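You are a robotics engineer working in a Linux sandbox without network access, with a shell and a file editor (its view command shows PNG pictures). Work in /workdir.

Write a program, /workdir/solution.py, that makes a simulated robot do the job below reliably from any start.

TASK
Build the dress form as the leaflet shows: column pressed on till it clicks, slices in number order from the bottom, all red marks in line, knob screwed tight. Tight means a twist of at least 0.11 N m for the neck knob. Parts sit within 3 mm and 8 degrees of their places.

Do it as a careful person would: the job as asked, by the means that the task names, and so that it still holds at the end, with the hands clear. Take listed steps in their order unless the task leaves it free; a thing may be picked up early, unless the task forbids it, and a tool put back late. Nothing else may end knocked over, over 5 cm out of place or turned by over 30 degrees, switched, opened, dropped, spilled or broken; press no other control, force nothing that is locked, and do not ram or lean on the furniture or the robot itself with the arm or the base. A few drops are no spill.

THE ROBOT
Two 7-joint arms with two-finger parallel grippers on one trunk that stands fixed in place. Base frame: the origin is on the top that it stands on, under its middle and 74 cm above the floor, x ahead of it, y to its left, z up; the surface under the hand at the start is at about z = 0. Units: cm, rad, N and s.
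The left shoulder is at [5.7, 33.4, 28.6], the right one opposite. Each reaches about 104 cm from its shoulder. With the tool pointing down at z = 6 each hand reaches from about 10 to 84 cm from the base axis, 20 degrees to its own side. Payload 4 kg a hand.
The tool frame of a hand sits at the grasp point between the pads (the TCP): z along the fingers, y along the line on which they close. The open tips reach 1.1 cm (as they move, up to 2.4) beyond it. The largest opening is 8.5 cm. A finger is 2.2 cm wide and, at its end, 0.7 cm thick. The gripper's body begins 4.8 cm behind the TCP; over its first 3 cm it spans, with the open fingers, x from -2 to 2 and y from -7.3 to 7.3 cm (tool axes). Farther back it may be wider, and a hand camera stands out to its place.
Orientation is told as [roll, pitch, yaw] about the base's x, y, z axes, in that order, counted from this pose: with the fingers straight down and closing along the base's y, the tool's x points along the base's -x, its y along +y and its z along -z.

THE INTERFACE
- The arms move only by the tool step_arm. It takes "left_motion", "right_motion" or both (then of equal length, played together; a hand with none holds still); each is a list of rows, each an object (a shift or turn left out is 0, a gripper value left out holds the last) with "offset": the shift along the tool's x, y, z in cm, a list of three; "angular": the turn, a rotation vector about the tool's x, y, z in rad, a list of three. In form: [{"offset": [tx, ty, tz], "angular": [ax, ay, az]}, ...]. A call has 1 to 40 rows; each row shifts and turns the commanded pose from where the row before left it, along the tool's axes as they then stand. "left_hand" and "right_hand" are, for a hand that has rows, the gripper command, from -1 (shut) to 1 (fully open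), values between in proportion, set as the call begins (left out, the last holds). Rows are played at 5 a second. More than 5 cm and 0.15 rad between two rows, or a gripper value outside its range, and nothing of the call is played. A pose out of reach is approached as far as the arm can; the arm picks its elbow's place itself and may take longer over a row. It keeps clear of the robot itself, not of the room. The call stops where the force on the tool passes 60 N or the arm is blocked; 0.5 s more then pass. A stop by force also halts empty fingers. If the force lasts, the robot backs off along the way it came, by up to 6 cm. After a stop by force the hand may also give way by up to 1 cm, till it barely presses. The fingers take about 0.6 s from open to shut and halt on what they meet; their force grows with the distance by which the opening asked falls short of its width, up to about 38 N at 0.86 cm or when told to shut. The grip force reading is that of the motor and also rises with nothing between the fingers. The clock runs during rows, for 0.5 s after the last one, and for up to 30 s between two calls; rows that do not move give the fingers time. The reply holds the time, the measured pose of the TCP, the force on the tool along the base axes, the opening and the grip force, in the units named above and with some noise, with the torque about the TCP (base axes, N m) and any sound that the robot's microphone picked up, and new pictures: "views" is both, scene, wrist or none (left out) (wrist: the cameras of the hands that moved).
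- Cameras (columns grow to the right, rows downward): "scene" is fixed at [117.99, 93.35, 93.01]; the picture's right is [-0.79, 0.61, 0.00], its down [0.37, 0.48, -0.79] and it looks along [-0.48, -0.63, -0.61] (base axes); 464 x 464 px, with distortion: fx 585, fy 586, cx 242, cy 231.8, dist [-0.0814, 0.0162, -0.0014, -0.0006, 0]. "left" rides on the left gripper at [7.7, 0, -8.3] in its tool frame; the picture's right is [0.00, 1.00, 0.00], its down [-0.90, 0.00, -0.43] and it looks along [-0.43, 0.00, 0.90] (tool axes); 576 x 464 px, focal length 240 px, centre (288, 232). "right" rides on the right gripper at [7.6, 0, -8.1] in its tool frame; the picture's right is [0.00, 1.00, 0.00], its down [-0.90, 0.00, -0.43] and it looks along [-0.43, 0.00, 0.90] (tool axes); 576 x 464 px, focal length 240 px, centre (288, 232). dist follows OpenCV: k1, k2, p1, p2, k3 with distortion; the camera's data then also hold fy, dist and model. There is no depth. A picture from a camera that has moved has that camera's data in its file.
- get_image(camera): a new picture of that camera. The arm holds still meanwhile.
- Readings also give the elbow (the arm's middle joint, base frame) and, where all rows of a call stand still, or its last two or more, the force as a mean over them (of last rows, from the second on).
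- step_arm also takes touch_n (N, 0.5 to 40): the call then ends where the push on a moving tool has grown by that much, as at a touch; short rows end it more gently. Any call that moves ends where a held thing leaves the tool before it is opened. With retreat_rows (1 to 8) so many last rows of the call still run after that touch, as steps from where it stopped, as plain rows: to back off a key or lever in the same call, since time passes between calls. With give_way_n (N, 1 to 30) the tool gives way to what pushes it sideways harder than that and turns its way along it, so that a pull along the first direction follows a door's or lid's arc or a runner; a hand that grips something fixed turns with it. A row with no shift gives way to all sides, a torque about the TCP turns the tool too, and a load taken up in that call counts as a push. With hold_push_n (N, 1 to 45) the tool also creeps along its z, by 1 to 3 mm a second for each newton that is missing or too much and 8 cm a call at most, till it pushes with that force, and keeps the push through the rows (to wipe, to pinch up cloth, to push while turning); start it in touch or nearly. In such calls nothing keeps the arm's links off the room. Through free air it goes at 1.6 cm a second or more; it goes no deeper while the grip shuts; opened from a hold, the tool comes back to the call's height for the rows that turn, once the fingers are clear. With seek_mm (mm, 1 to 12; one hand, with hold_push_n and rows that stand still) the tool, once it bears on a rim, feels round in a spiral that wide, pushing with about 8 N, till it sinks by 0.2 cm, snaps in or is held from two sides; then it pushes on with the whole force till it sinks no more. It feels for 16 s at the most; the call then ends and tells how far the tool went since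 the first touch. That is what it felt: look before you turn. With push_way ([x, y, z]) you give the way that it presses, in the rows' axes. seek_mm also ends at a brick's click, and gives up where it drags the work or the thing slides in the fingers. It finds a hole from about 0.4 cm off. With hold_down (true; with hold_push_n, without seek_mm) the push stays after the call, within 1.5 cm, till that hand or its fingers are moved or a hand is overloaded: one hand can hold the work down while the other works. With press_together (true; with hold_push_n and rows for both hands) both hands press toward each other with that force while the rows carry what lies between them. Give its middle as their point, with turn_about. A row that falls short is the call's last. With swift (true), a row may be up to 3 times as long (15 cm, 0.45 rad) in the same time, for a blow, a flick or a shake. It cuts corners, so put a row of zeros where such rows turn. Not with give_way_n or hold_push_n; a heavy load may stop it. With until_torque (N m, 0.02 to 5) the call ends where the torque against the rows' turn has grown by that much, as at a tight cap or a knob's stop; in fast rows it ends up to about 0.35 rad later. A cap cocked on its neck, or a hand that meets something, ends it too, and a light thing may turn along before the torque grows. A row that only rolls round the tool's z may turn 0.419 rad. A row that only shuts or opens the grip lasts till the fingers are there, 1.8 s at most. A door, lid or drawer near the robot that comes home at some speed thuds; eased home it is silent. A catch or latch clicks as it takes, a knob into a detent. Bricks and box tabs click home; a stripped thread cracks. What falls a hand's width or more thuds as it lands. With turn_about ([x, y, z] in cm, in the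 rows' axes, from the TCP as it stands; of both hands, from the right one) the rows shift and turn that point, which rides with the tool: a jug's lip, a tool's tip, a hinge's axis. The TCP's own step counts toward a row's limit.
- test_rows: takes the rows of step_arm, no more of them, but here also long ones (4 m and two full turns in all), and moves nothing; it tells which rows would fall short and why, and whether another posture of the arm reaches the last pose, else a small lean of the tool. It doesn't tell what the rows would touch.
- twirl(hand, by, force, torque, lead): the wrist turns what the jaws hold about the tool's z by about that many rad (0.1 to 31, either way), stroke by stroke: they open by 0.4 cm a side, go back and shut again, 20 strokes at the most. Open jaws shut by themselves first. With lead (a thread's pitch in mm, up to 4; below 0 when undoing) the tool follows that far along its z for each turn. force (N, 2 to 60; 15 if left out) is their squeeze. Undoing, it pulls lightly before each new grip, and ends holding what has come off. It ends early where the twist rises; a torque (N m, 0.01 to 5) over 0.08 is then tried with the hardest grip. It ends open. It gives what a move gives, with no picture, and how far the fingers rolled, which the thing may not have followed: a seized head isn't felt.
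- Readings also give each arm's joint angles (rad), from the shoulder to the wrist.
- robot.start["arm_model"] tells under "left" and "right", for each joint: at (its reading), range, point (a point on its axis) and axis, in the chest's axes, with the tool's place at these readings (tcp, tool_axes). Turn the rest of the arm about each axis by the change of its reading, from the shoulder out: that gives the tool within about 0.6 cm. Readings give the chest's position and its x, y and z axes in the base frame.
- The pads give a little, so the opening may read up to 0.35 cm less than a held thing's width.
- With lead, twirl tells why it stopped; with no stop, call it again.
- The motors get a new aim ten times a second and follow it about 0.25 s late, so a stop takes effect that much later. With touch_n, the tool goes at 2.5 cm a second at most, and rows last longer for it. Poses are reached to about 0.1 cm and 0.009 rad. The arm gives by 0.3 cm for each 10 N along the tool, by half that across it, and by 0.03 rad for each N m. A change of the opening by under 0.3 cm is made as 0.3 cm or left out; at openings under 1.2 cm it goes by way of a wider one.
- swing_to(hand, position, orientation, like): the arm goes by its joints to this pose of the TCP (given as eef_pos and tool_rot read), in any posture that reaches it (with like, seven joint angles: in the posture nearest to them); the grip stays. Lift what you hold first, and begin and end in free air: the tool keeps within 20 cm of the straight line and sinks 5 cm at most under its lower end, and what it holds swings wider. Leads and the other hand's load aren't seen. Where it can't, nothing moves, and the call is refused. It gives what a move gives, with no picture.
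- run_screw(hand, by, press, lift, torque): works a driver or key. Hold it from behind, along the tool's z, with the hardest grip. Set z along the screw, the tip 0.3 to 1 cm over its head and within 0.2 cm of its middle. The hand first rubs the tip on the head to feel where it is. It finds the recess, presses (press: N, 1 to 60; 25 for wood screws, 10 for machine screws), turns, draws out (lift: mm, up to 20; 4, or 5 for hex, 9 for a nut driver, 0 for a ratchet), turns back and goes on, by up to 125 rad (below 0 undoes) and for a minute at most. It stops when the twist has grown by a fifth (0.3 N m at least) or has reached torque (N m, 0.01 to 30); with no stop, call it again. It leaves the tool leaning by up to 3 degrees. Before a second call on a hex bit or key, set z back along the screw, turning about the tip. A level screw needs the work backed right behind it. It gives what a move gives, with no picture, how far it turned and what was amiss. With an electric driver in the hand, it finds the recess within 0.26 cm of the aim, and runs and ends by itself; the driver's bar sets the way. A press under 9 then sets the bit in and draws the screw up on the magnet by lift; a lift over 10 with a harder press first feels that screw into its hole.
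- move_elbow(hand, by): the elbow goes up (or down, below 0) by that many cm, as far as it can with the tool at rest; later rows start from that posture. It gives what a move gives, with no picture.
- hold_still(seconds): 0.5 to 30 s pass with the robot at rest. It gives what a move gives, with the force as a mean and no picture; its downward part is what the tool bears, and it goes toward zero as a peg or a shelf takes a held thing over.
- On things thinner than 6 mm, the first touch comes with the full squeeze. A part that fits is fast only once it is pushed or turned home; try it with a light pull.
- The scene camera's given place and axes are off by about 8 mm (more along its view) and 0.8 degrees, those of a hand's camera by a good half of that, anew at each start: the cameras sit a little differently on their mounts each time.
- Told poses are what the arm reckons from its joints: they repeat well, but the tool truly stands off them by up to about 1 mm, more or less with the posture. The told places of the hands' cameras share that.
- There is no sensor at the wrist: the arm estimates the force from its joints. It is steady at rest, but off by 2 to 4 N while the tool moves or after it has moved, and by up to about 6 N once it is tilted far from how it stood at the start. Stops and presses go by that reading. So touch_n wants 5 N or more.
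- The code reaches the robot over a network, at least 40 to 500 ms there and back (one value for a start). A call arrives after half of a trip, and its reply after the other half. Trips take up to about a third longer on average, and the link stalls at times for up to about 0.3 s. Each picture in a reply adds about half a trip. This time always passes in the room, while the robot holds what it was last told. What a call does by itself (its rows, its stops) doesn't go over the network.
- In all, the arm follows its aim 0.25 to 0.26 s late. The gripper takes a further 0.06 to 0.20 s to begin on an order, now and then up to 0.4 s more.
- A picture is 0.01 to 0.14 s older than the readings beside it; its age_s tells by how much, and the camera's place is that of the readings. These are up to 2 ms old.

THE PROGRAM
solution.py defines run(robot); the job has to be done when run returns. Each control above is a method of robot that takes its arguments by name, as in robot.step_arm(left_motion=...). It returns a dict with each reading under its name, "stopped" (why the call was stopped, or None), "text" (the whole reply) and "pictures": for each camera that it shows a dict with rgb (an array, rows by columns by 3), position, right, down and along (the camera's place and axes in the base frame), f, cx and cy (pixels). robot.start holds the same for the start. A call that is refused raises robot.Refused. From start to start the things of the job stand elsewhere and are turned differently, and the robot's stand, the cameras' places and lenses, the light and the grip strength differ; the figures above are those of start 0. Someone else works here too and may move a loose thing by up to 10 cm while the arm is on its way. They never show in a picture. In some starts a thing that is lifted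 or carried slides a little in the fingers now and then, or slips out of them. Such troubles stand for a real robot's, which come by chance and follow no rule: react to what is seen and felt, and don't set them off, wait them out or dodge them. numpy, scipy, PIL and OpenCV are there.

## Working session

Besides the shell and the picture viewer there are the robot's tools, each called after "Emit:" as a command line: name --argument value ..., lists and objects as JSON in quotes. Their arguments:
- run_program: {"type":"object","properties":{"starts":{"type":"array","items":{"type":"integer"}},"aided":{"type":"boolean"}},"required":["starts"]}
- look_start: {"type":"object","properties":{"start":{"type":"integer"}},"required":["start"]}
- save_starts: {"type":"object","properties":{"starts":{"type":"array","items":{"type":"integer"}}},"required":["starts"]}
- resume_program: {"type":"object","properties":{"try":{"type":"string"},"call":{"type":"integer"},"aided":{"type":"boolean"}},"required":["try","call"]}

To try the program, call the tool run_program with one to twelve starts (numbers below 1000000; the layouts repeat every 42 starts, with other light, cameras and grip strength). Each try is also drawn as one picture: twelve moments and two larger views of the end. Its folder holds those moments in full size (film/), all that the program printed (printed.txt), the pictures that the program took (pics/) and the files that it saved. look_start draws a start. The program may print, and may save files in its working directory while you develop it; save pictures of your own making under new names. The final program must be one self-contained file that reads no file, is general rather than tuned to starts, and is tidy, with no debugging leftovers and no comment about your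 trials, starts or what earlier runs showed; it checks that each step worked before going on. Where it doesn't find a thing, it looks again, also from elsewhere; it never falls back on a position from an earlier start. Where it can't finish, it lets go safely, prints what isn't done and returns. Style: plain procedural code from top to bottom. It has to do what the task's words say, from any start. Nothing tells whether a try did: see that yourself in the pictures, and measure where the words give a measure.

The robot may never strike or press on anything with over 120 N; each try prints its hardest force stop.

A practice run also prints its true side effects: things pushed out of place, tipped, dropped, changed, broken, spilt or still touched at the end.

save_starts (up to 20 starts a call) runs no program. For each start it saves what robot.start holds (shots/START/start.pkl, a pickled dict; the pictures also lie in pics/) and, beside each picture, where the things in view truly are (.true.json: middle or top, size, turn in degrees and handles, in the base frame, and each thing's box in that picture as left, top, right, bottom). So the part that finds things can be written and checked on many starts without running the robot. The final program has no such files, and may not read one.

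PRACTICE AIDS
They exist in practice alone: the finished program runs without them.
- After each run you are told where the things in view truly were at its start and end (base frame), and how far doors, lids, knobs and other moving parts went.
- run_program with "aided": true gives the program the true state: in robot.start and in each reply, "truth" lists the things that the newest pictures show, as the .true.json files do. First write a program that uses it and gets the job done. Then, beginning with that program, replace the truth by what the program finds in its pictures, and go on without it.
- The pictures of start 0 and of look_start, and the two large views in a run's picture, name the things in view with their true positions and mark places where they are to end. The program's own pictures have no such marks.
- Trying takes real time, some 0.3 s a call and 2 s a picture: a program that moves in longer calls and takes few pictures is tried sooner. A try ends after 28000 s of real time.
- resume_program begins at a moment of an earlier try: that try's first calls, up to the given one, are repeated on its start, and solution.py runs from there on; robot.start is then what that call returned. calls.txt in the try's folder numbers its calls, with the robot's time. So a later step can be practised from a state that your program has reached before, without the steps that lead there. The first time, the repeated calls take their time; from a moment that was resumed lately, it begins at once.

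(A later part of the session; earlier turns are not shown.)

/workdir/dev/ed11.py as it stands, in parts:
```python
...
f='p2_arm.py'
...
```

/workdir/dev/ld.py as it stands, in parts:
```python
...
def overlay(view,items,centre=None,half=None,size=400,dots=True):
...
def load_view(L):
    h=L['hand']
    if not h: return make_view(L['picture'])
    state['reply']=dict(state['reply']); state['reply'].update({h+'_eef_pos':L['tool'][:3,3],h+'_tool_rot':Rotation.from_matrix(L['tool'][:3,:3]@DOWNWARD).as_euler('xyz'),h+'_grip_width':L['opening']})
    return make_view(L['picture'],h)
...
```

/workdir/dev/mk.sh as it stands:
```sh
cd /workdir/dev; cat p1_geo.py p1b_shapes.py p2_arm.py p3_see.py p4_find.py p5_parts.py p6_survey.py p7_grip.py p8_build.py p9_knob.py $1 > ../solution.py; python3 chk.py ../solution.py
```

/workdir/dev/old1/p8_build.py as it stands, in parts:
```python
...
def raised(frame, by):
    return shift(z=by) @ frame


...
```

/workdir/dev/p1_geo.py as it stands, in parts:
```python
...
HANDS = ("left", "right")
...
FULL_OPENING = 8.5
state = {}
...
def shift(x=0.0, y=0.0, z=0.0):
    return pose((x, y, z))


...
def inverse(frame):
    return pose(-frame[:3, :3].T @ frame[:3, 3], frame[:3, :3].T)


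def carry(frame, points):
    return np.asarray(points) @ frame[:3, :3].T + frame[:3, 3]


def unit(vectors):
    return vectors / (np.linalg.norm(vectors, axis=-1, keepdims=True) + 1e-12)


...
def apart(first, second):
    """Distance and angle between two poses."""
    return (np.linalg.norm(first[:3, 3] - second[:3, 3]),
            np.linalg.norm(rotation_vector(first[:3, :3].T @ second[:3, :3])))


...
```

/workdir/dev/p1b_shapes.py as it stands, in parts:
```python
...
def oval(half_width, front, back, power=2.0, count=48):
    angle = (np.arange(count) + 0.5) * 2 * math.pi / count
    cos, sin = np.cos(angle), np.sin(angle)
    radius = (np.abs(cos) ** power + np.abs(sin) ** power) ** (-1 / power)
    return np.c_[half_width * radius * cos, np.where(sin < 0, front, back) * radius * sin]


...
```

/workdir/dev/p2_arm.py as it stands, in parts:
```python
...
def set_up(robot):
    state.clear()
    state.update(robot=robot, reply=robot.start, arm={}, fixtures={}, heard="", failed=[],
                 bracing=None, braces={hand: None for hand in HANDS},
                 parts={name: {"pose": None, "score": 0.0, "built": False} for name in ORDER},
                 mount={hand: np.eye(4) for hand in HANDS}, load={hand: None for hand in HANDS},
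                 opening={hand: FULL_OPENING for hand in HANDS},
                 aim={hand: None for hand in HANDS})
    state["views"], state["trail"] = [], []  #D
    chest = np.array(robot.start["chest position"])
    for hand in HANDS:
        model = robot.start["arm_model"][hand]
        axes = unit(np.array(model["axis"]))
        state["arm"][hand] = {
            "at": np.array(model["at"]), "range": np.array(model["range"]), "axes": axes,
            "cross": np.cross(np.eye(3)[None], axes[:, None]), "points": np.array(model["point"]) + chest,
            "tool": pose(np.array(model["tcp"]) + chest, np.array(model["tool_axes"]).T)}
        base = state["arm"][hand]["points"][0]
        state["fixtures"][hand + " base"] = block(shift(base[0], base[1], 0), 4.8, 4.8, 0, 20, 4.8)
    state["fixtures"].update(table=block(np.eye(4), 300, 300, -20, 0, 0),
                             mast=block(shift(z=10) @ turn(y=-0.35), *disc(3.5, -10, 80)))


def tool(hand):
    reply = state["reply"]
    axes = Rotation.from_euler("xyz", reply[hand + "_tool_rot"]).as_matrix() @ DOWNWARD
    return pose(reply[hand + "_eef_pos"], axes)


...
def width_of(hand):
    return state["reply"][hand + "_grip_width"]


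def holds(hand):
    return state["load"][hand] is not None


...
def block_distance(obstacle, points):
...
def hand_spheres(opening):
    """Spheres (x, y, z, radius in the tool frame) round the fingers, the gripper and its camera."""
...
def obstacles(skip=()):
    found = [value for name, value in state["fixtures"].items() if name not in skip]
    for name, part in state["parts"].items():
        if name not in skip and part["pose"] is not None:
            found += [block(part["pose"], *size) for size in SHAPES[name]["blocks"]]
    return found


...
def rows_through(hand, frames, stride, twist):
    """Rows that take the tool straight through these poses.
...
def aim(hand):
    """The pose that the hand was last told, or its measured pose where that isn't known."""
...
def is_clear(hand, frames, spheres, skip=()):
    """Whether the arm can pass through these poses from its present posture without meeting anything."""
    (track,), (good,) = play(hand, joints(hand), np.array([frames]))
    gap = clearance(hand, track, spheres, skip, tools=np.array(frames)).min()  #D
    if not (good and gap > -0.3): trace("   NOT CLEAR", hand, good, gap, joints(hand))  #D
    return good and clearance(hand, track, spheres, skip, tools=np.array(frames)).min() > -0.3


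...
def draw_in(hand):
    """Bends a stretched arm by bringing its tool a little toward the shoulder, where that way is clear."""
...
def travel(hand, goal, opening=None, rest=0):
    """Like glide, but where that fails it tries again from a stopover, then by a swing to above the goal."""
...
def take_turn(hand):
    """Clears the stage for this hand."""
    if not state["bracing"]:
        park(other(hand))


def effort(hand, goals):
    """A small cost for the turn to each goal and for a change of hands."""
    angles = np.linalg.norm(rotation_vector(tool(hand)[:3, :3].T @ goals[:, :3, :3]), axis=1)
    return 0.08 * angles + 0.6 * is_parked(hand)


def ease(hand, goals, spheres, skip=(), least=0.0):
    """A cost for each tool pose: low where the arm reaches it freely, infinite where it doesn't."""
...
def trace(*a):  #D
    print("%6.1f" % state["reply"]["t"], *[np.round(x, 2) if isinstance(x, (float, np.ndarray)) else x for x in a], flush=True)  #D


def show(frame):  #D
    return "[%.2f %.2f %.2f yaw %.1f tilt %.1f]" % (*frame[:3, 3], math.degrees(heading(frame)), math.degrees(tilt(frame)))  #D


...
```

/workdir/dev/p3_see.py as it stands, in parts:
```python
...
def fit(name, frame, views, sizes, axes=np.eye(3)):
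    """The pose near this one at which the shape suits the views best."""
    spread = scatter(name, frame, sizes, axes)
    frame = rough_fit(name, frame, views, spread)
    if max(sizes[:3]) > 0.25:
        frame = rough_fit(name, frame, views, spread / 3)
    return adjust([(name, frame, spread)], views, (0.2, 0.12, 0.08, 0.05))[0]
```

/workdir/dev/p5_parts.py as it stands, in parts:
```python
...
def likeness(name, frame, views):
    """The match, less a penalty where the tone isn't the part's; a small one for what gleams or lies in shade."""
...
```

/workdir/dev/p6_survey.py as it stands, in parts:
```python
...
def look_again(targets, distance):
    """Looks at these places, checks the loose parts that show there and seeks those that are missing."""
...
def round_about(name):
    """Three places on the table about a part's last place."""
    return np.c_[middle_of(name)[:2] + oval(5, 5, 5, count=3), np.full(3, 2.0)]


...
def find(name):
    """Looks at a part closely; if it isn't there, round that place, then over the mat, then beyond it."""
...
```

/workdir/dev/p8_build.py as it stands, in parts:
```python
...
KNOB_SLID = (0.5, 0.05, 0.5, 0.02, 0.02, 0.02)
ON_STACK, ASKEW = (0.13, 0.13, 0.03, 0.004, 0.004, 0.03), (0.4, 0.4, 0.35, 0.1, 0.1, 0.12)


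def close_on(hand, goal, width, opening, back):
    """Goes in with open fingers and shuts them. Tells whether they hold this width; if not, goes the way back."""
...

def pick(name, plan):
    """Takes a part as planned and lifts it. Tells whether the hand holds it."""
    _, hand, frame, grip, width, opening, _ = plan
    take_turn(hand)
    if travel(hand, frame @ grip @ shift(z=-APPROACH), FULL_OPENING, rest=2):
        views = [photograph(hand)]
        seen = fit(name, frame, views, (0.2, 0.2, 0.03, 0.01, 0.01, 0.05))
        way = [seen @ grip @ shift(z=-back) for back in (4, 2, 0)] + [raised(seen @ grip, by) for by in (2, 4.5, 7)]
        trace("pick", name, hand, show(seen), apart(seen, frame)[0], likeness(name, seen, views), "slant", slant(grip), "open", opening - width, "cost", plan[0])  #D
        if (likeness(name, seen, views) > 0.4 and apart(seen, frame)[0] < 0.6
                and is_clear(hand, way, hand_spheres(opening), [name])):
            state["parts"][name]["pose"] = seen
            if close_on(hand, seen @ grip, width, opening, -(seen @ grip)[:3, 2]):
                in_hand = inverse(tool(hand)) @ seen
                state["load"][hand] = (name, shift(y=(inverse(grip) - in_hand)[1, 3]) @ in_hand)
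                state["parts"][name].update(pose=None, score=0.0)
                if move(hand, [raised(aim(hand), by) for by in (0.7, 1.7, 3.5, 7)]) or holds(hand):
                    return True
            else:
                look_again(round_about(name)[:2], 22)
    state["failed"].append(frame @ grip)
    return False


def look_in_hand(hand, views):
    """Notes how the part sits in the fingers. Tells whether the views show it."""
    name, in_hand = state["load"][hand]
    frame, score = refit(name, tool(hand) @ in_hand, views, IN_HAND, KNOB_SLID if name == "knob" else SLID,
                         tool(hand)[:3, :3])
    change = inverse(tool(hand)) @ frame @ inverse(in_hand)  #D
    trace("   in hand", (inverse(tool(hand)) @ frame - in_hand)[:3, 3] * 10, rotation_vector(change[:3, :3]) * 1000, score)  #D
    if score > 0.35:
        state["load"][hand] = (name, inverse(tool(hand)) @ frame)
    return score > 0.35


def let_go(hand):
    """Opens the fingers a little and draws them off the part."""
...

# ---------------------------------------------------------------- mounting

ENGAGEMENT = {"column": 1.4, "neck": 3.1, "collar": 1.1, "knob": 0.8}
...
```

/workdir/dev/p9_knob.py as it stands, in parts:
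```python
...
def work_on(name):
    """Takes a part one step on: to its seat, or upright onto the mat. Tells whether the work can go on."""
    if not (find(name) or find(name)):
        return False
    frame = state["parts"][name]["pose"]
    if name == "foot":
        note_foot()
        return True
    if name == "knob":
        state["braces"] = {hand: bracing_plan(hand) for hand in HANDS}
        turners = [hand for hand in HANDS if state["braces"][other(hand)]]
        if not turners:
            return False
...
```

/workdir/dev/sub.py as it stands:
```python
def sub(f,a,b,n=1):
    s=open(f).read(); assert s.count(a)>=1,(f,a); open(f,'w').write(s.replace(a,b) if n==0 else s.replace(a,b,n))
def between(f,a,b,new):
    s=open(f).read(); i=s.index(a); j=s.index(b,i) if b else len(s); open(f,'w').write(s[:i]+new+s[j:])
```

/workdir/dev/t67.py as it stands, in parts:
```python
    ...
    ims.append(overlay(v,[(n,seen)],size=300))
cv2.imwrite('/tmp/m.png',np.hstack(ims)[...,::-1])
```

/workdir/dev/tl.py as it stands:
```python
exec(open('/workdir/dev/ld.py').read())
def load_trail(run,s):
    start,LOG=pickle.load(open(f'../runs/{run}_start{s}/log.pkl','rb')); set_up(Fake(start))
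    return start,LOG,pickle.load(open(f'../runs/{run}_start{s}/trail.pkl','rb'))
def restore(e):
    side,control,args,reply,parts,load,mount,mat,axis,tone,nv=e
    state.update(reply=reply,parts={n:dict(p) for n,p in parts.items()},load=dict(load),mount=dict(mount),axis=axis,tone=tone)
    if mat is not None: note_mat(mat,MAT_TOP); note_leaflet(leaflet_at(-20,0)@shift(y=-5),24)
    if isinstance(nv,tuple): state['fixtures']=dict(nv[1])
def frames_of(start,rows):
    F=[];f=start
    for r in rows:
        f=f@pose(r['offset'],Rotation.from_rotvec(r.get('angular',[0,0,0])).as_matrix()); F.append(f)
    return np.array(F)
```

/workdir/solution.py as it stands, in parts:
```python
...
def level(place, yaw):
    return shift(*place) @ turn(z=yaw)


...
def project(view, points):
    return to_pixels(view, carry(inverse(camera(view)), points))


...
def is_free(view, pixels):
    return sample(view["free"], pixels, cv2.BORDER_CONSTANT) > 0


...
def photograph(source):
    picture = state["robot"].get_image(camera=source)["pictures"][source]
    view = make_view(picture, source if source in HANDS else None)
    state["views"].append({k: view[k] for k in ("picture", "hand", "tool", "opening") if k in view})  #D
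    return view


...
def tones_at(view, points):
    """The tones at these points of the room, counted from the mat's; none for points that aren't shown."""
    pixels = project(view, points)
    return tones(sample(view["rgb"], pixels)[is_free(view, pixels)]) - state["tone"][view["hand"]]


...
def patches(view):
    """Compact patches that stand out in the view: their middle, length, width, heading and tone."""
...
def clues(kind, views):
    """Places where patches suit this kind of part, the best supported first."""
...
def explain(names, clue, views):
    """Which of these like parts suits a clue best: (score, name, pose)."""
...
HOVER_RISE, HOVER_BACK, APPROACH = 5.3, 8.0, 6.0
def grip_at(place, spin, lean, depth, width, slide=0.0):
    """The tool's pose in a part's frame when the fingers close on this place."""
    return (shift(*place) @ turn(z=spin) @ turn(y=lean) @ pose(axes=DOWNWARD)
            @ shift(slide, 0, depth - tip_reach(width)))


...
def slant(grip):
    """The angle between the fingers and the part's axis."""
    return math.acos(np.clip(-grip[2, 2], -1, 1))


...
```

```bash
cd /workdir/dev; cat > e2.py <<'E'
from sub import *
between('p8_build.py','def pick(name, plan):','def look_in_hand','''def take_hold(name, hand, frame, grip, width, opening):
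    """Looks at a part once more and shuts the fingers on it. Tells whether they hold it."""
    take_turn(hand)
    if travel(hand, frame @ grip @ shift(z=-APPROACH), FULL_OPENING, rest=2):
        views = [photograph(hand)]
        seen = fit(name, frame, views, (0.2, 0.2, 0.03, 0.01, 0.01, 0.05))
        way = [seen @ grip @ shift(z=-back) for back in (4, 2, 0)] + [raised(seen @ grip, by) for by in (2, 4.5, 7)]
        trace("pick", name, hand, show(seen), apart(seen, frame)[0], likeness(name, seen, views), "slant", slant(grip), "open", opening - width)  #D
        if (likeness(name, seen, views) > 0.4 and apart(seen, frame)[0] < 0.6
                and is_clear(hand, way, hand_spheres(opening), [name])):
            state["parts"][name]["pose"] = seen
            if close_on(hand, seen @ grip, width, opening, -(seen @ grip)[:3, 2]):
                in_hand = inverse(tool(hand)) @ seen
                state["load"][hand] = (name, shift(y=(inverse(grip) - in_hand)[1, 3]) @ in_hand)
                return True
            look_again(round_about(name)[:2], 22)
    return False


def pick(name, plan):
    """Takes a part as planned and lifts it. Tells whether the hand holds it."""
    _, hand, frame, grip, width, opening, _ = plan
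    if take_hold(name, hand, frame, grip, width, opening):
        state["parts"][name].update(pose=None, score=0.0)
        move(hand, [raised(aim(hand), by) for by in (0.7, 1.7, 3.5, 7)])
    if not holds(hand):
        state["failed"].append(frame @ grip)
    return holds(hand)


''')
sub('p8_build.py','''# ---------------------------------------------------------------- mounting
''','''def way_into_reach():
    """The free way toward the nearer shoulder that a foot needs for its knob to be in reach, or None."""
    foot = state["parts"]["foot"]["pose"]
    inward = min(((arm["points"][0] - foot[:3, 3]) * (1, 1, 0) for arm in state["arm"].values()), key=np.linalg.norm)
    rim, way = carry(foot, np.c_[oval(4.8, 4.8, 4.8), np.full(48, 0.6)]), None
    for by in np.arange(1, min(state["leeway"], np.linalg.norm(inward) - KNOB_REACH) + 0.01, 0.25):
        if any(block_distance(one, rim + by * unit(inward)).min() < 0.5 for one in obstacles(["foot", "mat", "table"])):
            break
        way = by * unit(inward)
    return way


def shift_foot(way):
    """Carries the foot this short way by its tenon, after which it is to be looked at again."""
    foot = state["parts"]["foot"]
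    foot["built"], state["leeway"] = False, state["leeway"] - 1
    grips = np.array([grip_at((0, 0, 1.9), spin, 0, 0, TENON_WIDTH) for spin in (0, math.pi)])
    costs = np.array([ease(hand, foot["pose"] @ grips, hand_spheres(3), ["foot"]) + effort(hand, foot["pose"] @ grips)
                      for hand in HANDS])
    h, k = np.unravel_index(np.argmin(costs), costs.shape)
    hand = HANDS[h]
    trace("shift foot", way, costs)  #D
    if np.isfinite(costs.min()) and take_hold("foot", hand, foot["pose"], grips[k], TENON_WIDTH, 3):
        state["leeway"] -= np.linalg.norm(way) - 1
        goal = shift(*way) @ aim(hand)
        if move(hand, [raised(aim(hand), 0.5), raised(goal, 0.5)], stride=0.5, rest=1):
            move(hand, [raised(goal, -0.1)], stride=0.2, touch_n=6)
        if holds(hand):
            let_go(hand)


# ---------------------------------------------------------------- mounting
''')
sub('p8_build.py','''ON_STACK, ASKEW = (0.13, 0.13, 0.03, 0.004, 0.004, 0.03), (0.4, 0.4, 0.35, 0.1, 0.1, 0.12)
''','''ON_STACK, ASKEW = (0.13, 0.13, 0.03, 0.004, 0.004, 0.03), (0.4, 0.4, 0.35, 0.1, 0.1, 0.12)
KNOB_REACH, TENON_WIDTH = 61.5, 0.98
''')
sub('p2_arm.py','''heard="", failed=[],''','''heard="", failed=[], leeway=4.5,''')
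sub('p9_knob.py','''    if not (find(name) or find(name)):
        return False
''','''    if name == "column" and way_into_reach() is not None:
        shift_foot(way_into_reach())
        return True
    if not (find(name) or find(name)):
        return False
''')
E
python3 e2.py; sh mk.sh; cat > t70.py <<'E'
exec(open('/workdir/dev/tl.py').read())
for r,s in (('019',20),('019',24),('019',26),('018',85)):
    start,LOG,T=load_trail(r,s)
    e=[e for e in T if e[8] is not None][0]; restore(e)
    print(s,way_into_reach())
start,LOG,T=load_trail('020',20)
e=[e for e in T if e[3]['t']>1500][0]; restore(e); state['opening']['left']=width_of('left')
def move(hand,frames,*a,**k): print('move',[f[:3,3].round(2) for f in frames], len(rows_through(hand,frames,4.9,0.148)))
draw_in('left')
E
OMP_NUM_THREADS=1 python3 t70.py
```

```text
unused: ['label', 'slice_shape'] dups: []
20 [-2.912  1.443  0.   ]
24 None
26 None
85 None
1518.3 draw in left [ 0.45  1.05 -0.16  0.07  0.16  2.02  1.66] [0.99 0.9  0.88 0.88 0.88]
move [array([63.9 ,  4.49, 32.27]), array([63.45,  4.71, 32.27]), array([62.73,  5.07, 32.27]), array([61.48,  5.69, 32.27])] 4
```

Emit:
run_program --starts '[20,62,104]'

```text
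start 20: the program ran to its end; ended at 1186 s after 511 calls; force stops 0; side effects: none; picture: runs/021_start20/film.png
truly, at the start (base frame, cm): form foot middle [64.2, 4.3, 2.7], turned -85.0 degrees; form slice middle [54.7, 24.3, 2.2], turned 28.0 degrees; form slice middle [44.0, -10.2, 2.2], turned 97.0 degrees; form slice middle [67.8, -12.6, 2.2], turned -72.0 degrees; form slice middle [40.1, 29.6, 2.2], turned -34.0 degrees; form slice middle [44.8, -33.6, 2.2], turned 91.0 degrees; form slice middle [51.5, 42.7, 2.2], turned 133.0 degrees; form slice middle [66.2, 43.9, 1.8], turned 11.0 degrees; form slice middle [53.6, -30.4, 2.2], turned -93.0 degrees; form slice middle [52.1, 13.9, 2.2], turned 104.0 degrees; form slice middle [44.6, -21.6, 2.2], turned 94.0 degrees; form slice middle [67.6, 18.0, 2.2], turned -170.0 degrees; form slice middle [64.4, 29.1, 2.2], turned 107.0 degrees; form slice middle [44.1, 14.2, 2.2], turned 87.0 degrees; form slice middle [56.2, -22.1, 3.4], turned 87.0 degrees; form neck middle [71.0, -29.9, 1.1], turned 104.0 degrees
truly, at the end (base frame, cm): form foot middle [61.4, 5.8, 2.7], turned -83.0 degrees; form slice middle [61.5, 5.7, 8.2], turned -83.0 degrees; form slice middle [61.6, 5.7, 9.4], turned -83.0 degrees; form slice middle [61.5, 5.7, 10.6], turned -84.0 degrees; form slice middle [61.4, 5.6, 11.8], turned -84.0 degrees; form slice middle [61.4, 5.6, 13.0], turned -84.0 degrees; form slice middle [61.4, 5.6, 14.2], turned -84.0 degrees; form slice middle [61.4, 5.7, 15.4], turned -84.0 degrees; form slice middle [61.3, 5.7, 16.6], turned -84.0 degrees; form slice middle [61.1, 5.7, 17.8], turned -84.0 degrees; form slice middle [61.0, 5.6, 19.0], turned -84.0 degrees;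 form slice middle [61.3, 5.7, 20.2], turned -84.0 degrees; form slice middle [61.5, 5.7, 21.4], turned -84.0 degrees; form slice middle [61.6, 5.7, 22.6], turned -84.0 degrees; form slice middle [61.6, 5.6, 25.0], turned -84.0 degrees; form neck middle [61.5, 5.6, 25.1], turned 173.0 degrees
alse [2.1, 1.7, -1.2]
 892.1    placed [61.62 5.51 24.10 yaw 6.5 tilt 0.0] [-0.13 -0.14 -0.02] 0.62
 896.8    elbow right -0.62 -0.3 (np.float64(0.015410662603558688), np.float64(0.0051627378963970535))
 901.3    elbow right -0.7 -0.21 (np.float64(0.03160021811105102), np.float64(0.0057495657088932235))
 901.3 confirm collar collar 0.77 [42.91 1.91 2.18 yaw -0.1 tilt 0.2]
 907.8 pick collar right [42.94 1.90 2.18 yaw -0.1 tilt 0.2] 0.03 0.91 slant 0.15 open 2.0
 912.4    shut 2.55 2.66 33.4 [ 0.17  0.05 -0.02] [1.0, 0.1, -1.2]
 916.5    in hand [1.05 1.41 0.22] [  0.47  -8.   -18.31] 0.59
 916.5    stack neck [61.59 5.48 24.09 yaw 5.1 tilt 0.2] [-0.36 -0.35 -0.1 ] 0.71 off axis [ 1.72 -1.42]
 918.5    steer [ 0.02 -0.32 -0.  ] [-0.02  0.32  0.8 ]
 920.9    down [-0.02  0.12  0.7 ] False [-1.4, 0.9, 0.3]
 926.0    placed [61.54 5.52 26.12 yaw -40.1 tilt 0.1] [-0.45  0.4   0.16] 0.74
 937.5 confirm knob knob 0.89 [56.10 35.19 1.21 yaw 89.0 tilt 0.2]
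 937.5 bracing plan left inf [0.   1.57 0.  ] -6.31
 937.5 bracing plan right 0.0 [ 2.   -1.48  0.  ] 2.52
 940.7 pick knob left [56.08 35.14 1.18 yaw 88.5 tilt 0.4] 0.06 0.87 slant 0.0 open 2.0
 945.4    shut 2.49 2.48 32.4 [-0.03 -0.29 -0.11] [-0.9, -0.4, 1.0]
 958.3 brace right [ 0.1   0.97 -0.02  1.25 -1.48  1.51 -0.92] (np.float64(0.035877583916523736), np.float64(0.004697727153560137))
 962.7    shut 3.25 3.23 33.0 [-0.18  0.35 -0.02] [-2.0, -0.6, -2.4]
 971.3    in hand [-2.05  1.17  0.67] [-22.43   4.31  11.7 ] 0.89
 971.3    stack collar [61.48 5.54 26.09 yaw -41.1 tilt 0.0] [-0.63  0.21 -0.06] 0.78 off axis [ 0.64 -0.81]
 974.1    steer [ 0.92 -0.02 -0.  ] [0.28 0.02 0.33]
 976.5    down [ 0.58 -0.48  5.83] True [-0.3, 0.2, 1.5]
 983.2    first turn 3.94 [ 0.34  0.81 -0.35  0.7   0.25  1.64  2.47] [-3.32 -0.98  4.83] [-0.4, -1.2, 4.8] 
 986.0    pull [-0.1  0.   0.4] [0.4, -1.3, -1.7] 0.6 
 987.6    pull [-0.4 -0.1  2.3] [0.9, -0.9, -4.8] 4.2 
1062.0    twirl [-0.51  2.78] [ 0.11  1.   -0.9 ] 3.6 3.25 fingers rolled: 16.057 / strokes: 6
1136.8    twirl [-0.52  2.78] [ 0.21  1.1  -2.8 ] 3.6 3.25 fingers rolled: 15.708 / strokes: 6
1164.3    twirl [-0.23  1.15] [0.41 0.6  0.1 ] 3.6 3.25 fingers rolled: 2.199 / strokes: 3 / stopped: the twist at the wrist rose to the torque asked for
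1172.0    elbow left -0.61 -0.41 (np.float64(0.02960300739897329), np.float64(0.004616978679460461))
1172.0    knob [61.43 5.48 26.49 yaw -40.7 tilt 0.1] [-0.54 -0.64  0.89] 0.73
The dress form is built and its knob is tight.

start 62: the program ran to its end; ended at 1155 s after 466 calls; force stops 0; side effects: none; picture: runs/021_start62/film.png
truly, at the start (base frame, cm): form foot middle [64.2, 4.3, 2.7], turned -85.0 degrees; form slice middle [54.7, 24.3, 2.2], turned 28.0 degrees; form slice middle [44.0, -10.2, 2.2], turned 97.0 degrees; form slice middle [67.8, -12.6, 2.2], turned -72.0 degrees; form slice middle [40.1, 29.6, 2.2], turned -34.0 degrees; form slice middle [44.8, -33.6, 2.2], turned 91.0 degrees; form slice middle [51.5, 42.7, 2.2], turned 133.0 degrees; form slice middle [66.2, 43.9, 1.8], turned 11.0 degrees; form slice middle [53.6, -30.4, 2.2], turned -93.0 degrees; form slice middle [52.1, 13.9, 2.2], turned 104.0 degrees; form slice middle [44.6, -21.6, 2.2], turned 94.0 degrees; form slice middle [67.6, 18.0, 2.2], turned -170.0 degrees; form slice middle [64.4, 29.1, 2.2], turned 107.0 degrees; form slice middle [44.1, 14.2, 2.2], turned 87.0 degrees; form slice middle [56.2, -22.1, 3.4], turned 87.0 degrees; form neck middle [71.0, -29.9, 1.1], turned 104.0 degrees
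truly, at the end (base frame, cm): form foot middle [61.3, 5.8, 2.7], turned -85.0 degrees; form slice middle [61.4, 5.8, 8.2], turned -85.0 degrees; form slice middle [61.5, 5.8, 9.4], turned -85.0 degrees; form slice middle [61.4, 5.7, 10.6], turned -85.0 degrees; form slice middle [61.2, 5.7, 11.8], turned -85.0 degrees; form slice middle [61.2, 5.7, 13.0], turned -85.0 degrees; form slice middle [61.2, 5.7, 14.2], turned -85.0 degrees; form slice middle [61.1, 5.8, 15.4], turned -85.0 degrees; form slice middle [61.1, 5.8, 16.6], turned -85.0 degrees; form slice middle [60.9, 5.7, 17.8], turned -85.0 degrees; form slice middle [60.8, 5.7, 19.0], turned -85.0 degrees; form slice middle [61.0, 5.8, 20.2], turned -85.0 degrees; form slice middle [61.2, 5.8, 21.4], turned -85.0 degrees; form slice middle [61.2, 5.8, 22.6], turned -85.0 degrees; form slice middle [61.2, 5.8, 25.0], turned -85.0 degrees; form neck middle [61.1, 5.8, 25.1], turned 43.0 degrees
t 0.3] 0.02 0.93 slant 0.15 open 2.0
 847.2    shut 2.41 2.4 41.0 [ 0.03  0.07 -0.2 ] [0.5, -2.5, -1.7]
 851.5    in hand [-0.74  0.11  0.04] [-9.89 -3.15 26.34] 0.78
 851.5    stack slice 14 [61.16 5.72 22.91 yaw -85.1 tilt 0.1] [0.32 0.61 0.13] 0.95 off axis [-0.17 -1.3 ]
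 855.4    steer [-0.05 -0.53  0.  ] [ 0.15  0.33 -0.14]
 859.9    down [-0.25 -0.07 -0.64] False [-0.3, -2.1, 2.0]
 865.0    placed [61.15 5.76 24.10 yaw 6.2 tilt 0.1] [-0.12  0.37  0.01] 0.69
 871.5 confirm collar collar 0.72 [42.69 1.92 2.18 yaw -0.0 tilt 0.1]
 877.7 pick collar right [42.68 1.94 2.18 yaw -0.0 tilt 0.1] 0.02 0.88 slant 0.15 open 2.0
 883.5    shut 2.56 2.66 40.8 [ 0.28 -0.36  0.14] [1.9, -2.9, -0.8]
 887.8    in hand [ 0.03 -0.84 -0.29] [  1.24  -4.17 -15.62] 0.79
 887.8    stack neck [61.10 5.75 24.09 yaw 6.4 tilt 0.0] [-0.52 -0.07 -0.06] 0.7 off axis [-0.81 -1.  ]
 891.1    steer [ 0.35 -0.43 -0.  ] [-0.35  0.33 -0.02]
 893.7    down [0.15 0.43 0.78] False [-0.2, -2.5, 1.9]
 898.8    placed [61.12 5.72 26.12 yaw -38.8 tilt 0.1] [ 0.26 -0.31  0.19] 0.77
 908.2 confirm knob knob 0.67 [56.03 35.44 1.20 yaw -96.0 tilt 0.4]
 908.2 bracing plan left inf [0.   1.57 0.  ] -11.02
 908.2 bracing plan right 0.0 [ 2.   -1.48  0.  ] 2.56
 911.6 pick knob left [56.02 35.44 1.20 yaw -96.0 tilt 0.4] 0.01 0.87 slant 0.0 open 2.0
 916.9    shut 2.48 2.48 40.8 [0.1  0.32 0.43] [-1.1, 0.7, 2.3]
 930.7 brace right [ 0.12  0.95  0.01  1.32 -1.52  1.5  -0.88] (np.float64(0.07520070717687183), np.float64(0.006393087043109419))
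 935.6    shut 3.24 3.23 40.6 [-0.44 -0.15 -0.32] [1.2, -2.2, -0.8]
 944.3    in hand [0.47 0.04 0.43] [-2.73 -4.04 -3.33] 0.89
 944.3    stack collar [60.98 5.86 26.11 yaw -37.7 tilt 0.1] [-1.49  1.38  0.12] 0.77 off axis [-2.04  0.06]
 946.4    steer [-0.01  0.21  0.  ] [ 0.01 -0.21 -1.06]
 948.7    down [ 0.01 -0.31  6.74] True [-1.4, 0.9, 3.1]
 955.5    first turn 4.05 [ 0.35  0.82 -0.34  0.67  0.25  1.67  2.35] [1.71 1.09 5.44] [-1.4, 0.8, 4.5] 
 958.6    pull [-0.1  0.   1.7] [-1.4, 1.5, -2.9] 3.7 
1033.5    twirl [-0.49  2.64] [ 0.85 -0.2  -0.9 ] 3.6 3.24 fingers rolled: 16.057 / strokes: 6
1108.0    twirl [-0.53  2.81] [ 0.45 -0.5  -1.6 ] 3.6 3.24 fingers rolled: 15.882 / strokes: 6
1135.5    twirl [-0.22  1.02] [ 0.55 -1.1  -0.1 ] 3.6 3.24 fingers rolled: 2.077 / strokes: 3 / stopped: the twist at the wrist rose to the torque asked for
1141.6    knob [60.91 5.84 26.44 yaw -37.3 tilt 0.4] [-0.61 -0.21  0.44] 0.8
The dress form is built and its knob is tight.

start 104: the program ran to its end; ended at 1179 s after 471 calls; force stops 0; side effects: none; picture: runs/021_start104/film.png
truly, at the start (base frame, cm): form foot middle [64.2, 4.3, 2.7], turned -85.0 degrees; form slice middle [54.7, 24.3, 2.2], turned 28.0 degrees; form slice middle [44.0, -10.2, 2.2], turned 97.0 degrees; form slice middle [67.8, -12.6, 2.2], turned -72.0 degrees; form slice middle [40.1, 29.6, 2.2], turned -34.0 degrees; form slice middle [44.8, -33.6, 2.2], turned 91.0 degrees; form slice middle [51.5, 42.7, 2.2], turned 133.0 degrees; form slice middle [66.2, 43.9, 1.8], turned 11.0 degrees; form slice middle [53.6, -30.4, 2.2], turned -93.0 degrees; form slice middle [52.1, 13.9, 2.2], turned 104.0 degrees; form slice middle [44.6, -21.6, 2.2], turned 94.0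 degrees; form slice middle [67.6, 18.0, 2.2], turned -170.0 degrees; form slice middle [64.4, 29.1, 2.2], turned 107.0 degrees; form slice middle [44.1, 14.2, 2.2], turned 87.0 degrees; form slice middle [56.2, -22.1, 3.4], turned 87.0 degrees; form neck middle [71.0, -29.9, 1.1], turned 104.0 degrees
truly, at the end (base frame, cm): form foot middle [61.4, 5.7, 2.7], turned -84.0 degrees; form slice middle [61.6, 5.8, 8.2], turned -85.0 degrees; form slice middle [61.7, 5.8, 9.4], turned -85.0 degrees; form slice middle [61.5, 5.8, 10.6], turned -85.0 degrees; form slice middle [61.5, 5.8, 11.8], turned -85.0 degrees; form slice middle [61.4, 5.8, 13.0], turned -85.0 degrees; form slice middle [61.4, 5.8, 14.2], turned -85.0 degrees; form slice middle [61.3, 5.8, 15.4], turned -86.0 degrees; form slice middle [61.2, 5.8, 16.6], turned -86.0 degrees; form slice middle [61.1, 5.7, 17.8], turned -85.0 degrees; form slice middle [61.0, 5.7, 19.0], turned -85.0 degrees; form slice middle [61.2, 5.8, 20.2], turned -85.0 degrees; form slice middle [61.4, 5.7, 21.4], turned -85.0 degrees; form slice middle [61.5, 5.7, 22.6], turned -85.0 degrees; form slice middle [61.5, 5.7, 25.0], turned -85.0 degrees; form neck middle [61.5, 5.6, 25.1], turned 44.0 degrees
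.8 [ 0.04 -0.31 -0.47] [1.0, 0.1, -0.9]
 861.3    in hand [-0.39  0.13  0.93] [-1.9  -5.71 -2.45] 0.83
 861.3    stack slice 14 [61.49 5.62 22.89 yaw -85.1 tilt 0.0] [-0.14 -0.26 -0.09] 0.96 off axis [ 0.13 -0.69]
 865.4    steer [ 0.6  -0.91  0.  ] [ 0.1  -0.09 -0.69]
 870.0    down [-0.2  -0.39 -1.59] False [0.6, -0.3, -0.4]
 876.1    placed [61.55 5.58 24.10 yaw 139.5 tilt 0.1] [ 0.58 -0.43 -0.03] 0.74
 882.8 confirm collar collar 0.8 [42.86 1.97 2.18 yaw -0.1 tilt 0.2]
 889.9 pick collar right [42.84 1.99 2.18 yaw -0.2 tilt 0.2] 0.03 0.91 slant 0.15 open 2.0
 895.4    shut 2.55 2.66 34.5 [ 0.04 -0.25  0.12] [0.2, -0.4, -1.8]
 899.8    in hand [-0.44  0.36  0.86] [-7.18  9.32 -3.9 ] 0.68
 899.8    stack neck [61.50 5.59 24.10 yaw 139.3 tilt 0.1] [-0.52  0.12  0.03] 0.74 off axis [ 0.19 -1.  ]
 903.6    steer [-0.11  0.85 -0.  ] [ 0.21  0.55 -0.05]
 906.2    down [-0.39  0.15 -0.75] False [0.4, -0.5, -0.8]
 911.6    placed [61.47 5.65 26.12 yaw -40.9 tilt 0.1] [-0.22  0.63  0.17] 0.82
 922.5 confirm knob knob 0.9 [56.23 35.28 1.18 yaw -74.0 tilt 0.2]
 922.5 bracing plan left inf [0.   1.57 0.  ] -13.77
 922.5 bracing plan right 0.0 [ 2.   -1.48  0.  ] 2.58
 927.2 pick knob left [56.23 35.30 1.18 yaw -74.0 tilt 0.3] 0.02 0.87 slant 0.0 open 2.0
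 932.6    shut 2.49 2.48 35.2 [ 0.04  0.07 -0.29] [1.1, 1.1, 1.5]
 947.8 brace right [ 0.11  0.95  0.    1.31 -1.52  1.49 -0.88] (np.float64(0.07116320472042484), np.float64(0.008084408522413608))
 953.0    shut 3.25 3.23 34.8 [-0.51 -0.1  -0.22] [-0.1, -0.4, -1.8]
 961.1    in hand [-0.95  0.99  1.44] [ -3.38  -8.84 -20.95] 0.77
 961.1    stack collar [61.49 5.61 26.10 yaw -41.2 tilt 0.1] [ 0.11 -0.4   0.  ] 0.75 off axis [ 0.09 -0.77]
 963.4    steer [-0.27 -0.03 -0.  ] [0.27 0.03 0.64]
 966.2    down [0.57 0.13 5.34] True [0.9, 0.8, 0.9]
 972.8    first turn 3.69 [ 0.3   0.87 -0.54  0.62  0.4   1.72  2.47] [-0.93 -0.57  4.54] [0.1, 2.6, 4.5] 
 975.9    pull [-0.6  0.1  0.7] [1.4, 4.1, -0.9] 0.2 
 977.7    pull [-0.7  0.3  2.1] [1.8, 4.3, -3.0] 2.3 
1053.7    twirl [-0.54  2.82] [ 0.24  0.38 -0.4 ] 3.6 3.25 fingers rolled: 16.057 / strokes: 6
1128.4    twirl [-0.55  2.82] [ 0.24  0.88 -1.9 ] 3.6 3.25 fingers rolled: 15.708 / strokes: 6
1157.0    twirl [-0.3   1.47] [-0.66 -0.42 -0.3 ] 3.6 3.25 fingers rolled: 2.618 / strokes: 3 / stopped: the twist at the wrist rose to the torque asked for
1163.7    knob [61.46 5.60 26.44 yaw -41.8 tilt 0.2] [-0.29 -0.1   0.38] 0.83
The dress form is built and its knob is tight.
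```

View /workdir/runs/021_start20/film.png

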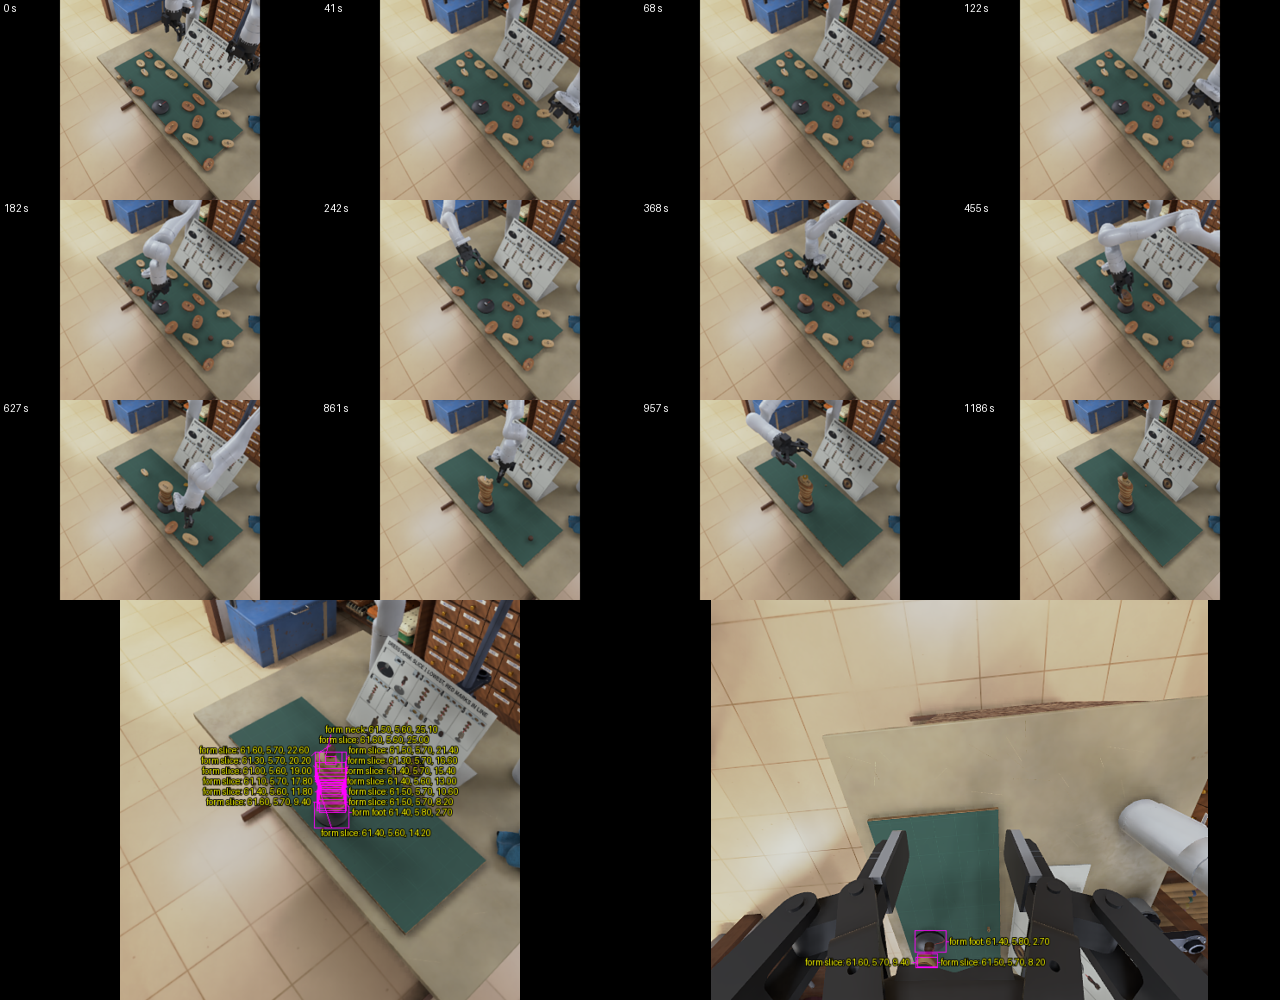

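```bash
cd /workdir/runs; for s in 20 62 104; do echo == $s; grep -E "NOT PLACED|NOT CLEAR|LOST|failed|left the tool|REFUSED|missed|no glide|leant|hardest|make room|seek|draw in|shift foot|foot" 021_start$s/printed.txt | cut -c1-220; done; for d in 021_start* 019_start*; do echo -n "$d "; grep "off axis" $d/printed.txt | sed 's/.*off axis \[//; s/\]//' | awk '{printf "%.1f ", sqrt($1*$1+$2*$2)} END {print ""}'; done; ls 021_start20
```

```text
== 20
  95.0 survey 12 [('foot', 0.0), ('column', 0.64), ('slice 3', 0.65), ('slice 9', 0.64), ('slice 10', 0.66), ('slice 11', 0.48), ('slice 12', 0.66), ('neck', 0.44), ('collar', 0.51)] [array([0.113, 0.006]), array([0.455,
 172.2 survey 12 [('foot', 0.69), ('column', 0.64), ('slice 3', 0.65), ('slice 9', 0.64), ('slice 10', 0.66), ('slice 11', 0.48), ('slice 12', 0.66), ('neck', 0.44)] [array([0.097, 0.006]), array([0.45 , 0.011])]
 172.2 shift foot [-2.91  1.44  0.  ] [[0.78 0.67]
 182.3 pick foot right [64.36 4.17 1.18 yaw -83.6 tilt 0.3] 0.15 0.81 slant 0.0 open 2.02
 198.6 confirm foot foot 0.84 [61.59 5.64 1.15 yaw -84.5 tilt 0.1]
 301.8    stack foot [61.52 5.59 1.18 yaw -84.2 tilt 0.1] [-0.71 -0.54 -0.22] 0.94 off axis [-0.71 -0.54]
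 516.8    seek [-1.07 -0.5  -3.18] [-0.5, 0.4, 0.0] the left tool went since the first touch: [-0.23, -0.08, -0.69] / stopped in row 10 (left hand): it sank and bears again, or is held from two sides; the commanded pose 
== 62
 104.5 shift foot [-2.91  1.44  0.  ] [[0.78 0.67]
 129.3 pick foot right [64.17 4.21 1.20 yaw -84.8 tilt 0.4] 0.13 0.9 slant 0.0 open 2.02
 147.4 confirm foot foot 0.91 [61.23 5.72 1.17 yaw -85.8 tilt 0.1]
 257.5    stack foot [61.14 5.71 1.18 yaw -85.2 tilt 0.0] [-0.92 -0.17 -0.2 ] 0.94 off axis [-0.92 -0.17]
 266.7    seek [ 0.17 -1.13  1.53] [-0.4, -2.1, 1.8] the right tool went since the first touch: [-0.06, -0.13, -1.06] / stopped in row 10 (right hand): it sank and bears again, or is held from two sides; the commanded po
== 104
  99.3 shift foot [-2.91  1.44  0.  ] [[0.78 0.67]
 112.7 pick foot right [64.30 4.24 1.17 yaw -84.3 tilt 0.2] 0.06 0.9 slant 0.0 open 2.02
 131.8 confirm foot foot 0.91 [61.47 5.70 1.13 yaw -85.6 tilt 0.1]
 244.0    stack foot [61.46 5.70 1.18 yaw -85.5 tilt 0.0] [-0.16  0.01 -0.24] 0.92 off axis [-0.16  0.01]
 308.1    seek [-0.38 -0.07 -0.7 ] [-0.5, -0.1, 1.7] the left tool went since the first touch: [-0.06, 0.02, -0.53] / stopped in row 10 (left hand): it sank and bears again, or is held from two sides; the commanded pose 
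 771.1 no glide right [ 0.22  0.94 -0.03  1.15  0.51  1.14  0.6 ] [ 65.8 -31.2   6.9] (-2.900001853342148, array([ 0.19452238, -0.78944673,  0.        ])) [1.1]
021_start104 0.2 0.4 0.2 0.1 1.0 0.9 0.4 0.7 1.9 0.8 0.7 1.0 0.5 0.8 1.3 0.7 1.0 0.8 
021_start20 0.9 1.6 2.2 0.3 0.3 0.4 1.2 1.3 3.3 0.7 0.4 1.2 1.2 0.5 2.1 2.4 2.2 1.0 
021_start62 0.9 1.8 2.0 0.4 0.9 0.4 1.6 0.5 2.0 0.6 0.6 0.4 0.9 0.9 1.8 1.3 1.3 2.0 
019_start20 1.4 1.7 1.6 0.7 0.8 0.6 1.5 0.4 1.8 1.2 0.4 1.4 0.9 0.4 
019_start21 0.4 0.8 0.3 0.4 0.6 1.4 0.1 0.7 1.4 1.3 0.8 0.8 0.6 0.5 0.2 0.4 0.3 0.4 
019_start22 1.1 0.9 0.6 0.3 1.5 2.0 0.9 1.6 0.6 1.2 1.2 0.7 1.7 1.1 0.8 0.8 0.5 1.6 
019_start23 0.2 0.4 0.3 0.1 0.7 1.5 0.5 0.5 0.1 0.5 0.6 1.2 1.4 1.5 1.0 0.7 1.8 2.2 
019_start24 1.0 0.7 1.3 0.7 0.7 0.7 1.9 1.1 1.3 1.6 0.8 0.7 0.7 0.7 1.4 0.8 0.3 0.8 
019_start25 0.5 0.1 0.4 0.8 0.7 0.3 0.9 1.5 1.5 0.6 0.8 0.6 0.6 0.4 0.7 0.7 0.3 0.6 
019_start26 0.2 0.4 0.1 1.1 0.6 1.3 2.2 2.3 0.7 1.3 1.5 1.3 1.4 1.3 0.5 1.7 1.9 2.8 
019_start27 0.3 0.4 0.3 0.7 0.7 0.2 1.0 1.2 1.1 0.7 0.7 0.4 0.7 0.4 0.5 0.9 1.1 0.9 
019_start28 1.1 0.5 0.2 1.8 0.9 0.1 0.5 2.4 0.5 1.5 0.5 1.5 0.6 0.4 0.5 0.9 0.8 1.3 
019_start29 0.2 0.6 0.4 0.8 1.5 2.0 1.0 0.5 1.0 0.9 0.3 0.6 0.4 0.6 0.7 1.1 1.2 0.8 
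calls.txt
film
film.png
log.pkl
pics
printed.txt
solution.py
trail.pkl
```

```bash
cd /workdir/runs; ls -l --time-style=full-iso 021_start*/solution.py 021_start*/film.png 021_start*/pics/00[01]* | awk '{print $7,$9}' | head -20; cd /workdir/dev; cat > t71.py <<'E'
exec(open('/workdir/dev/tl.py').read())
start,LOG,T=load_trail('021',20)
e=[e for e in T if e[3]['t']>96][0]; restore(e)
V=[load_view(L) for L in LOG[2:14]]
F=level((64.2,4.25,1.2),math.radians(-85))
print([ (c['middle'].round(1),c['size'].round(1)) for c in clues('foot',V)])
ims=[]
for v in V:
    px=project(v,F[:3,3][None])
    if is_free(v,px)[0]:
        near=[p for p in patches(v) if np.linalg.norm(p['middle'][:2]-F[:2,3])<2 and p['length']>6]
        print(v['hand'],len(near),[(round(p['length'],1),round(p['width'],1),p['tone'].round(2)) for p in near[:3]], np.median(tones_at(v,carry(F,np.c_[oval(3,3,3),np.full(48,1.3)])),axis=0))
        ims.append(overlay(v,[('foot',F)],size=200,dots=False))
print(explain(['foot'],{'middle':F[:3,3]+(0,0,0.8),'heading':0,'size':np.zeros(2)},V)[0])
while len(ims)%5: ims.append(ims[0]*0)
cv2.imwrite('/tmp/m.png',np.vstack([np.hstack(ims[k:k+5]) for k in range(0,len(ims),5)])[...,::-1])
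E
OMP_NUM_THREADS=1 python3 t71.py
```

```text
00:00:00.000000000 021_start104/film.png
00:00:00.000000000 021_start104/pics/000_left.json
00:00:00.000000000 021_start104/pics/000_left.png
00:00:00.000000000 021_start104/pics/000_right.json
00:00:00.000000000 021_start104/pics/000_right.png
00:00:00.000000000 021_start104/pics/000_scene.json
00:00:00.000000000 021_start104/pics/000_scene.png
22:29:49.241819194 021_start104/solution.py
00:00:00.000000000 021_start20/film.png
00:00:00.000000000 021_start20/pics/000_left.json
00:00:00.000000000 021_start20/pics/000_left.png
00:00:00.000000000 021_start20/pics/000_right.json
00:00:00.000000000 021_start20/pics/000_right.png
00:00:00.000000000 021_start20/pics/000_scene.json
00:00:00.000000000 021_start20/pics/000_scene.png
22:29:48.659262039 021_start20/solution.py
00:00:00.000000000 021_start62/film.png
00:00:00.000000000 021_start62/pics/000_left.json
00:00:00.000000000 021_start62/pics/000_left.png
00:00:00.000000000 021_start62/pics/000_right.json
[]
left 0 [] [ 0.36  -0.147 -0.358]
left 6 [(np.float64(10.1), np.float64(7.2), array([ 0.36, -0.14, -0.36])), (np.float64(10.0), np.float64(7.1), array([ 0.36, -0.14, -0.37])), (np.float64(9.9), np.float64(7.1), array([ 0.36, -0.14, -0.37]))] [ 0.364 -0.145 -0.358]
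left 0 [] [ 0.365 -0.144 -0.449]
left 0 [] [ 0.364 -0.145 -0.325]
right 0 [] [ 0.369 -0.16  -0.477]
right 0 [] [ 0.371 -0.153 -0.434]
right 7 [(np.float64(10.1), np.float64(7.0), array([ 0.37, -0.15, -0.35])), (np.float64(10.0), np.float64(7.0), array([ 0.37, -0.15, -0.36])), (np.float64(10.0), np.float64(6.9), array([ 0.37, -0.15, -0.36]))] [ 0.369 -0.151 -0.352]
right 1 [(np.float64(12.1), np.float64(10.2), array([ 0.37, -0.15, -0.23]))] [ 0.37  -0.144 -0.285]
right 1 [(np.float64(12.2), np.float64(10.2), array([ 0.37, -0.16, -0.41]))] [ 0.369 -0.151 -0.481]
0.6389479023371174
```

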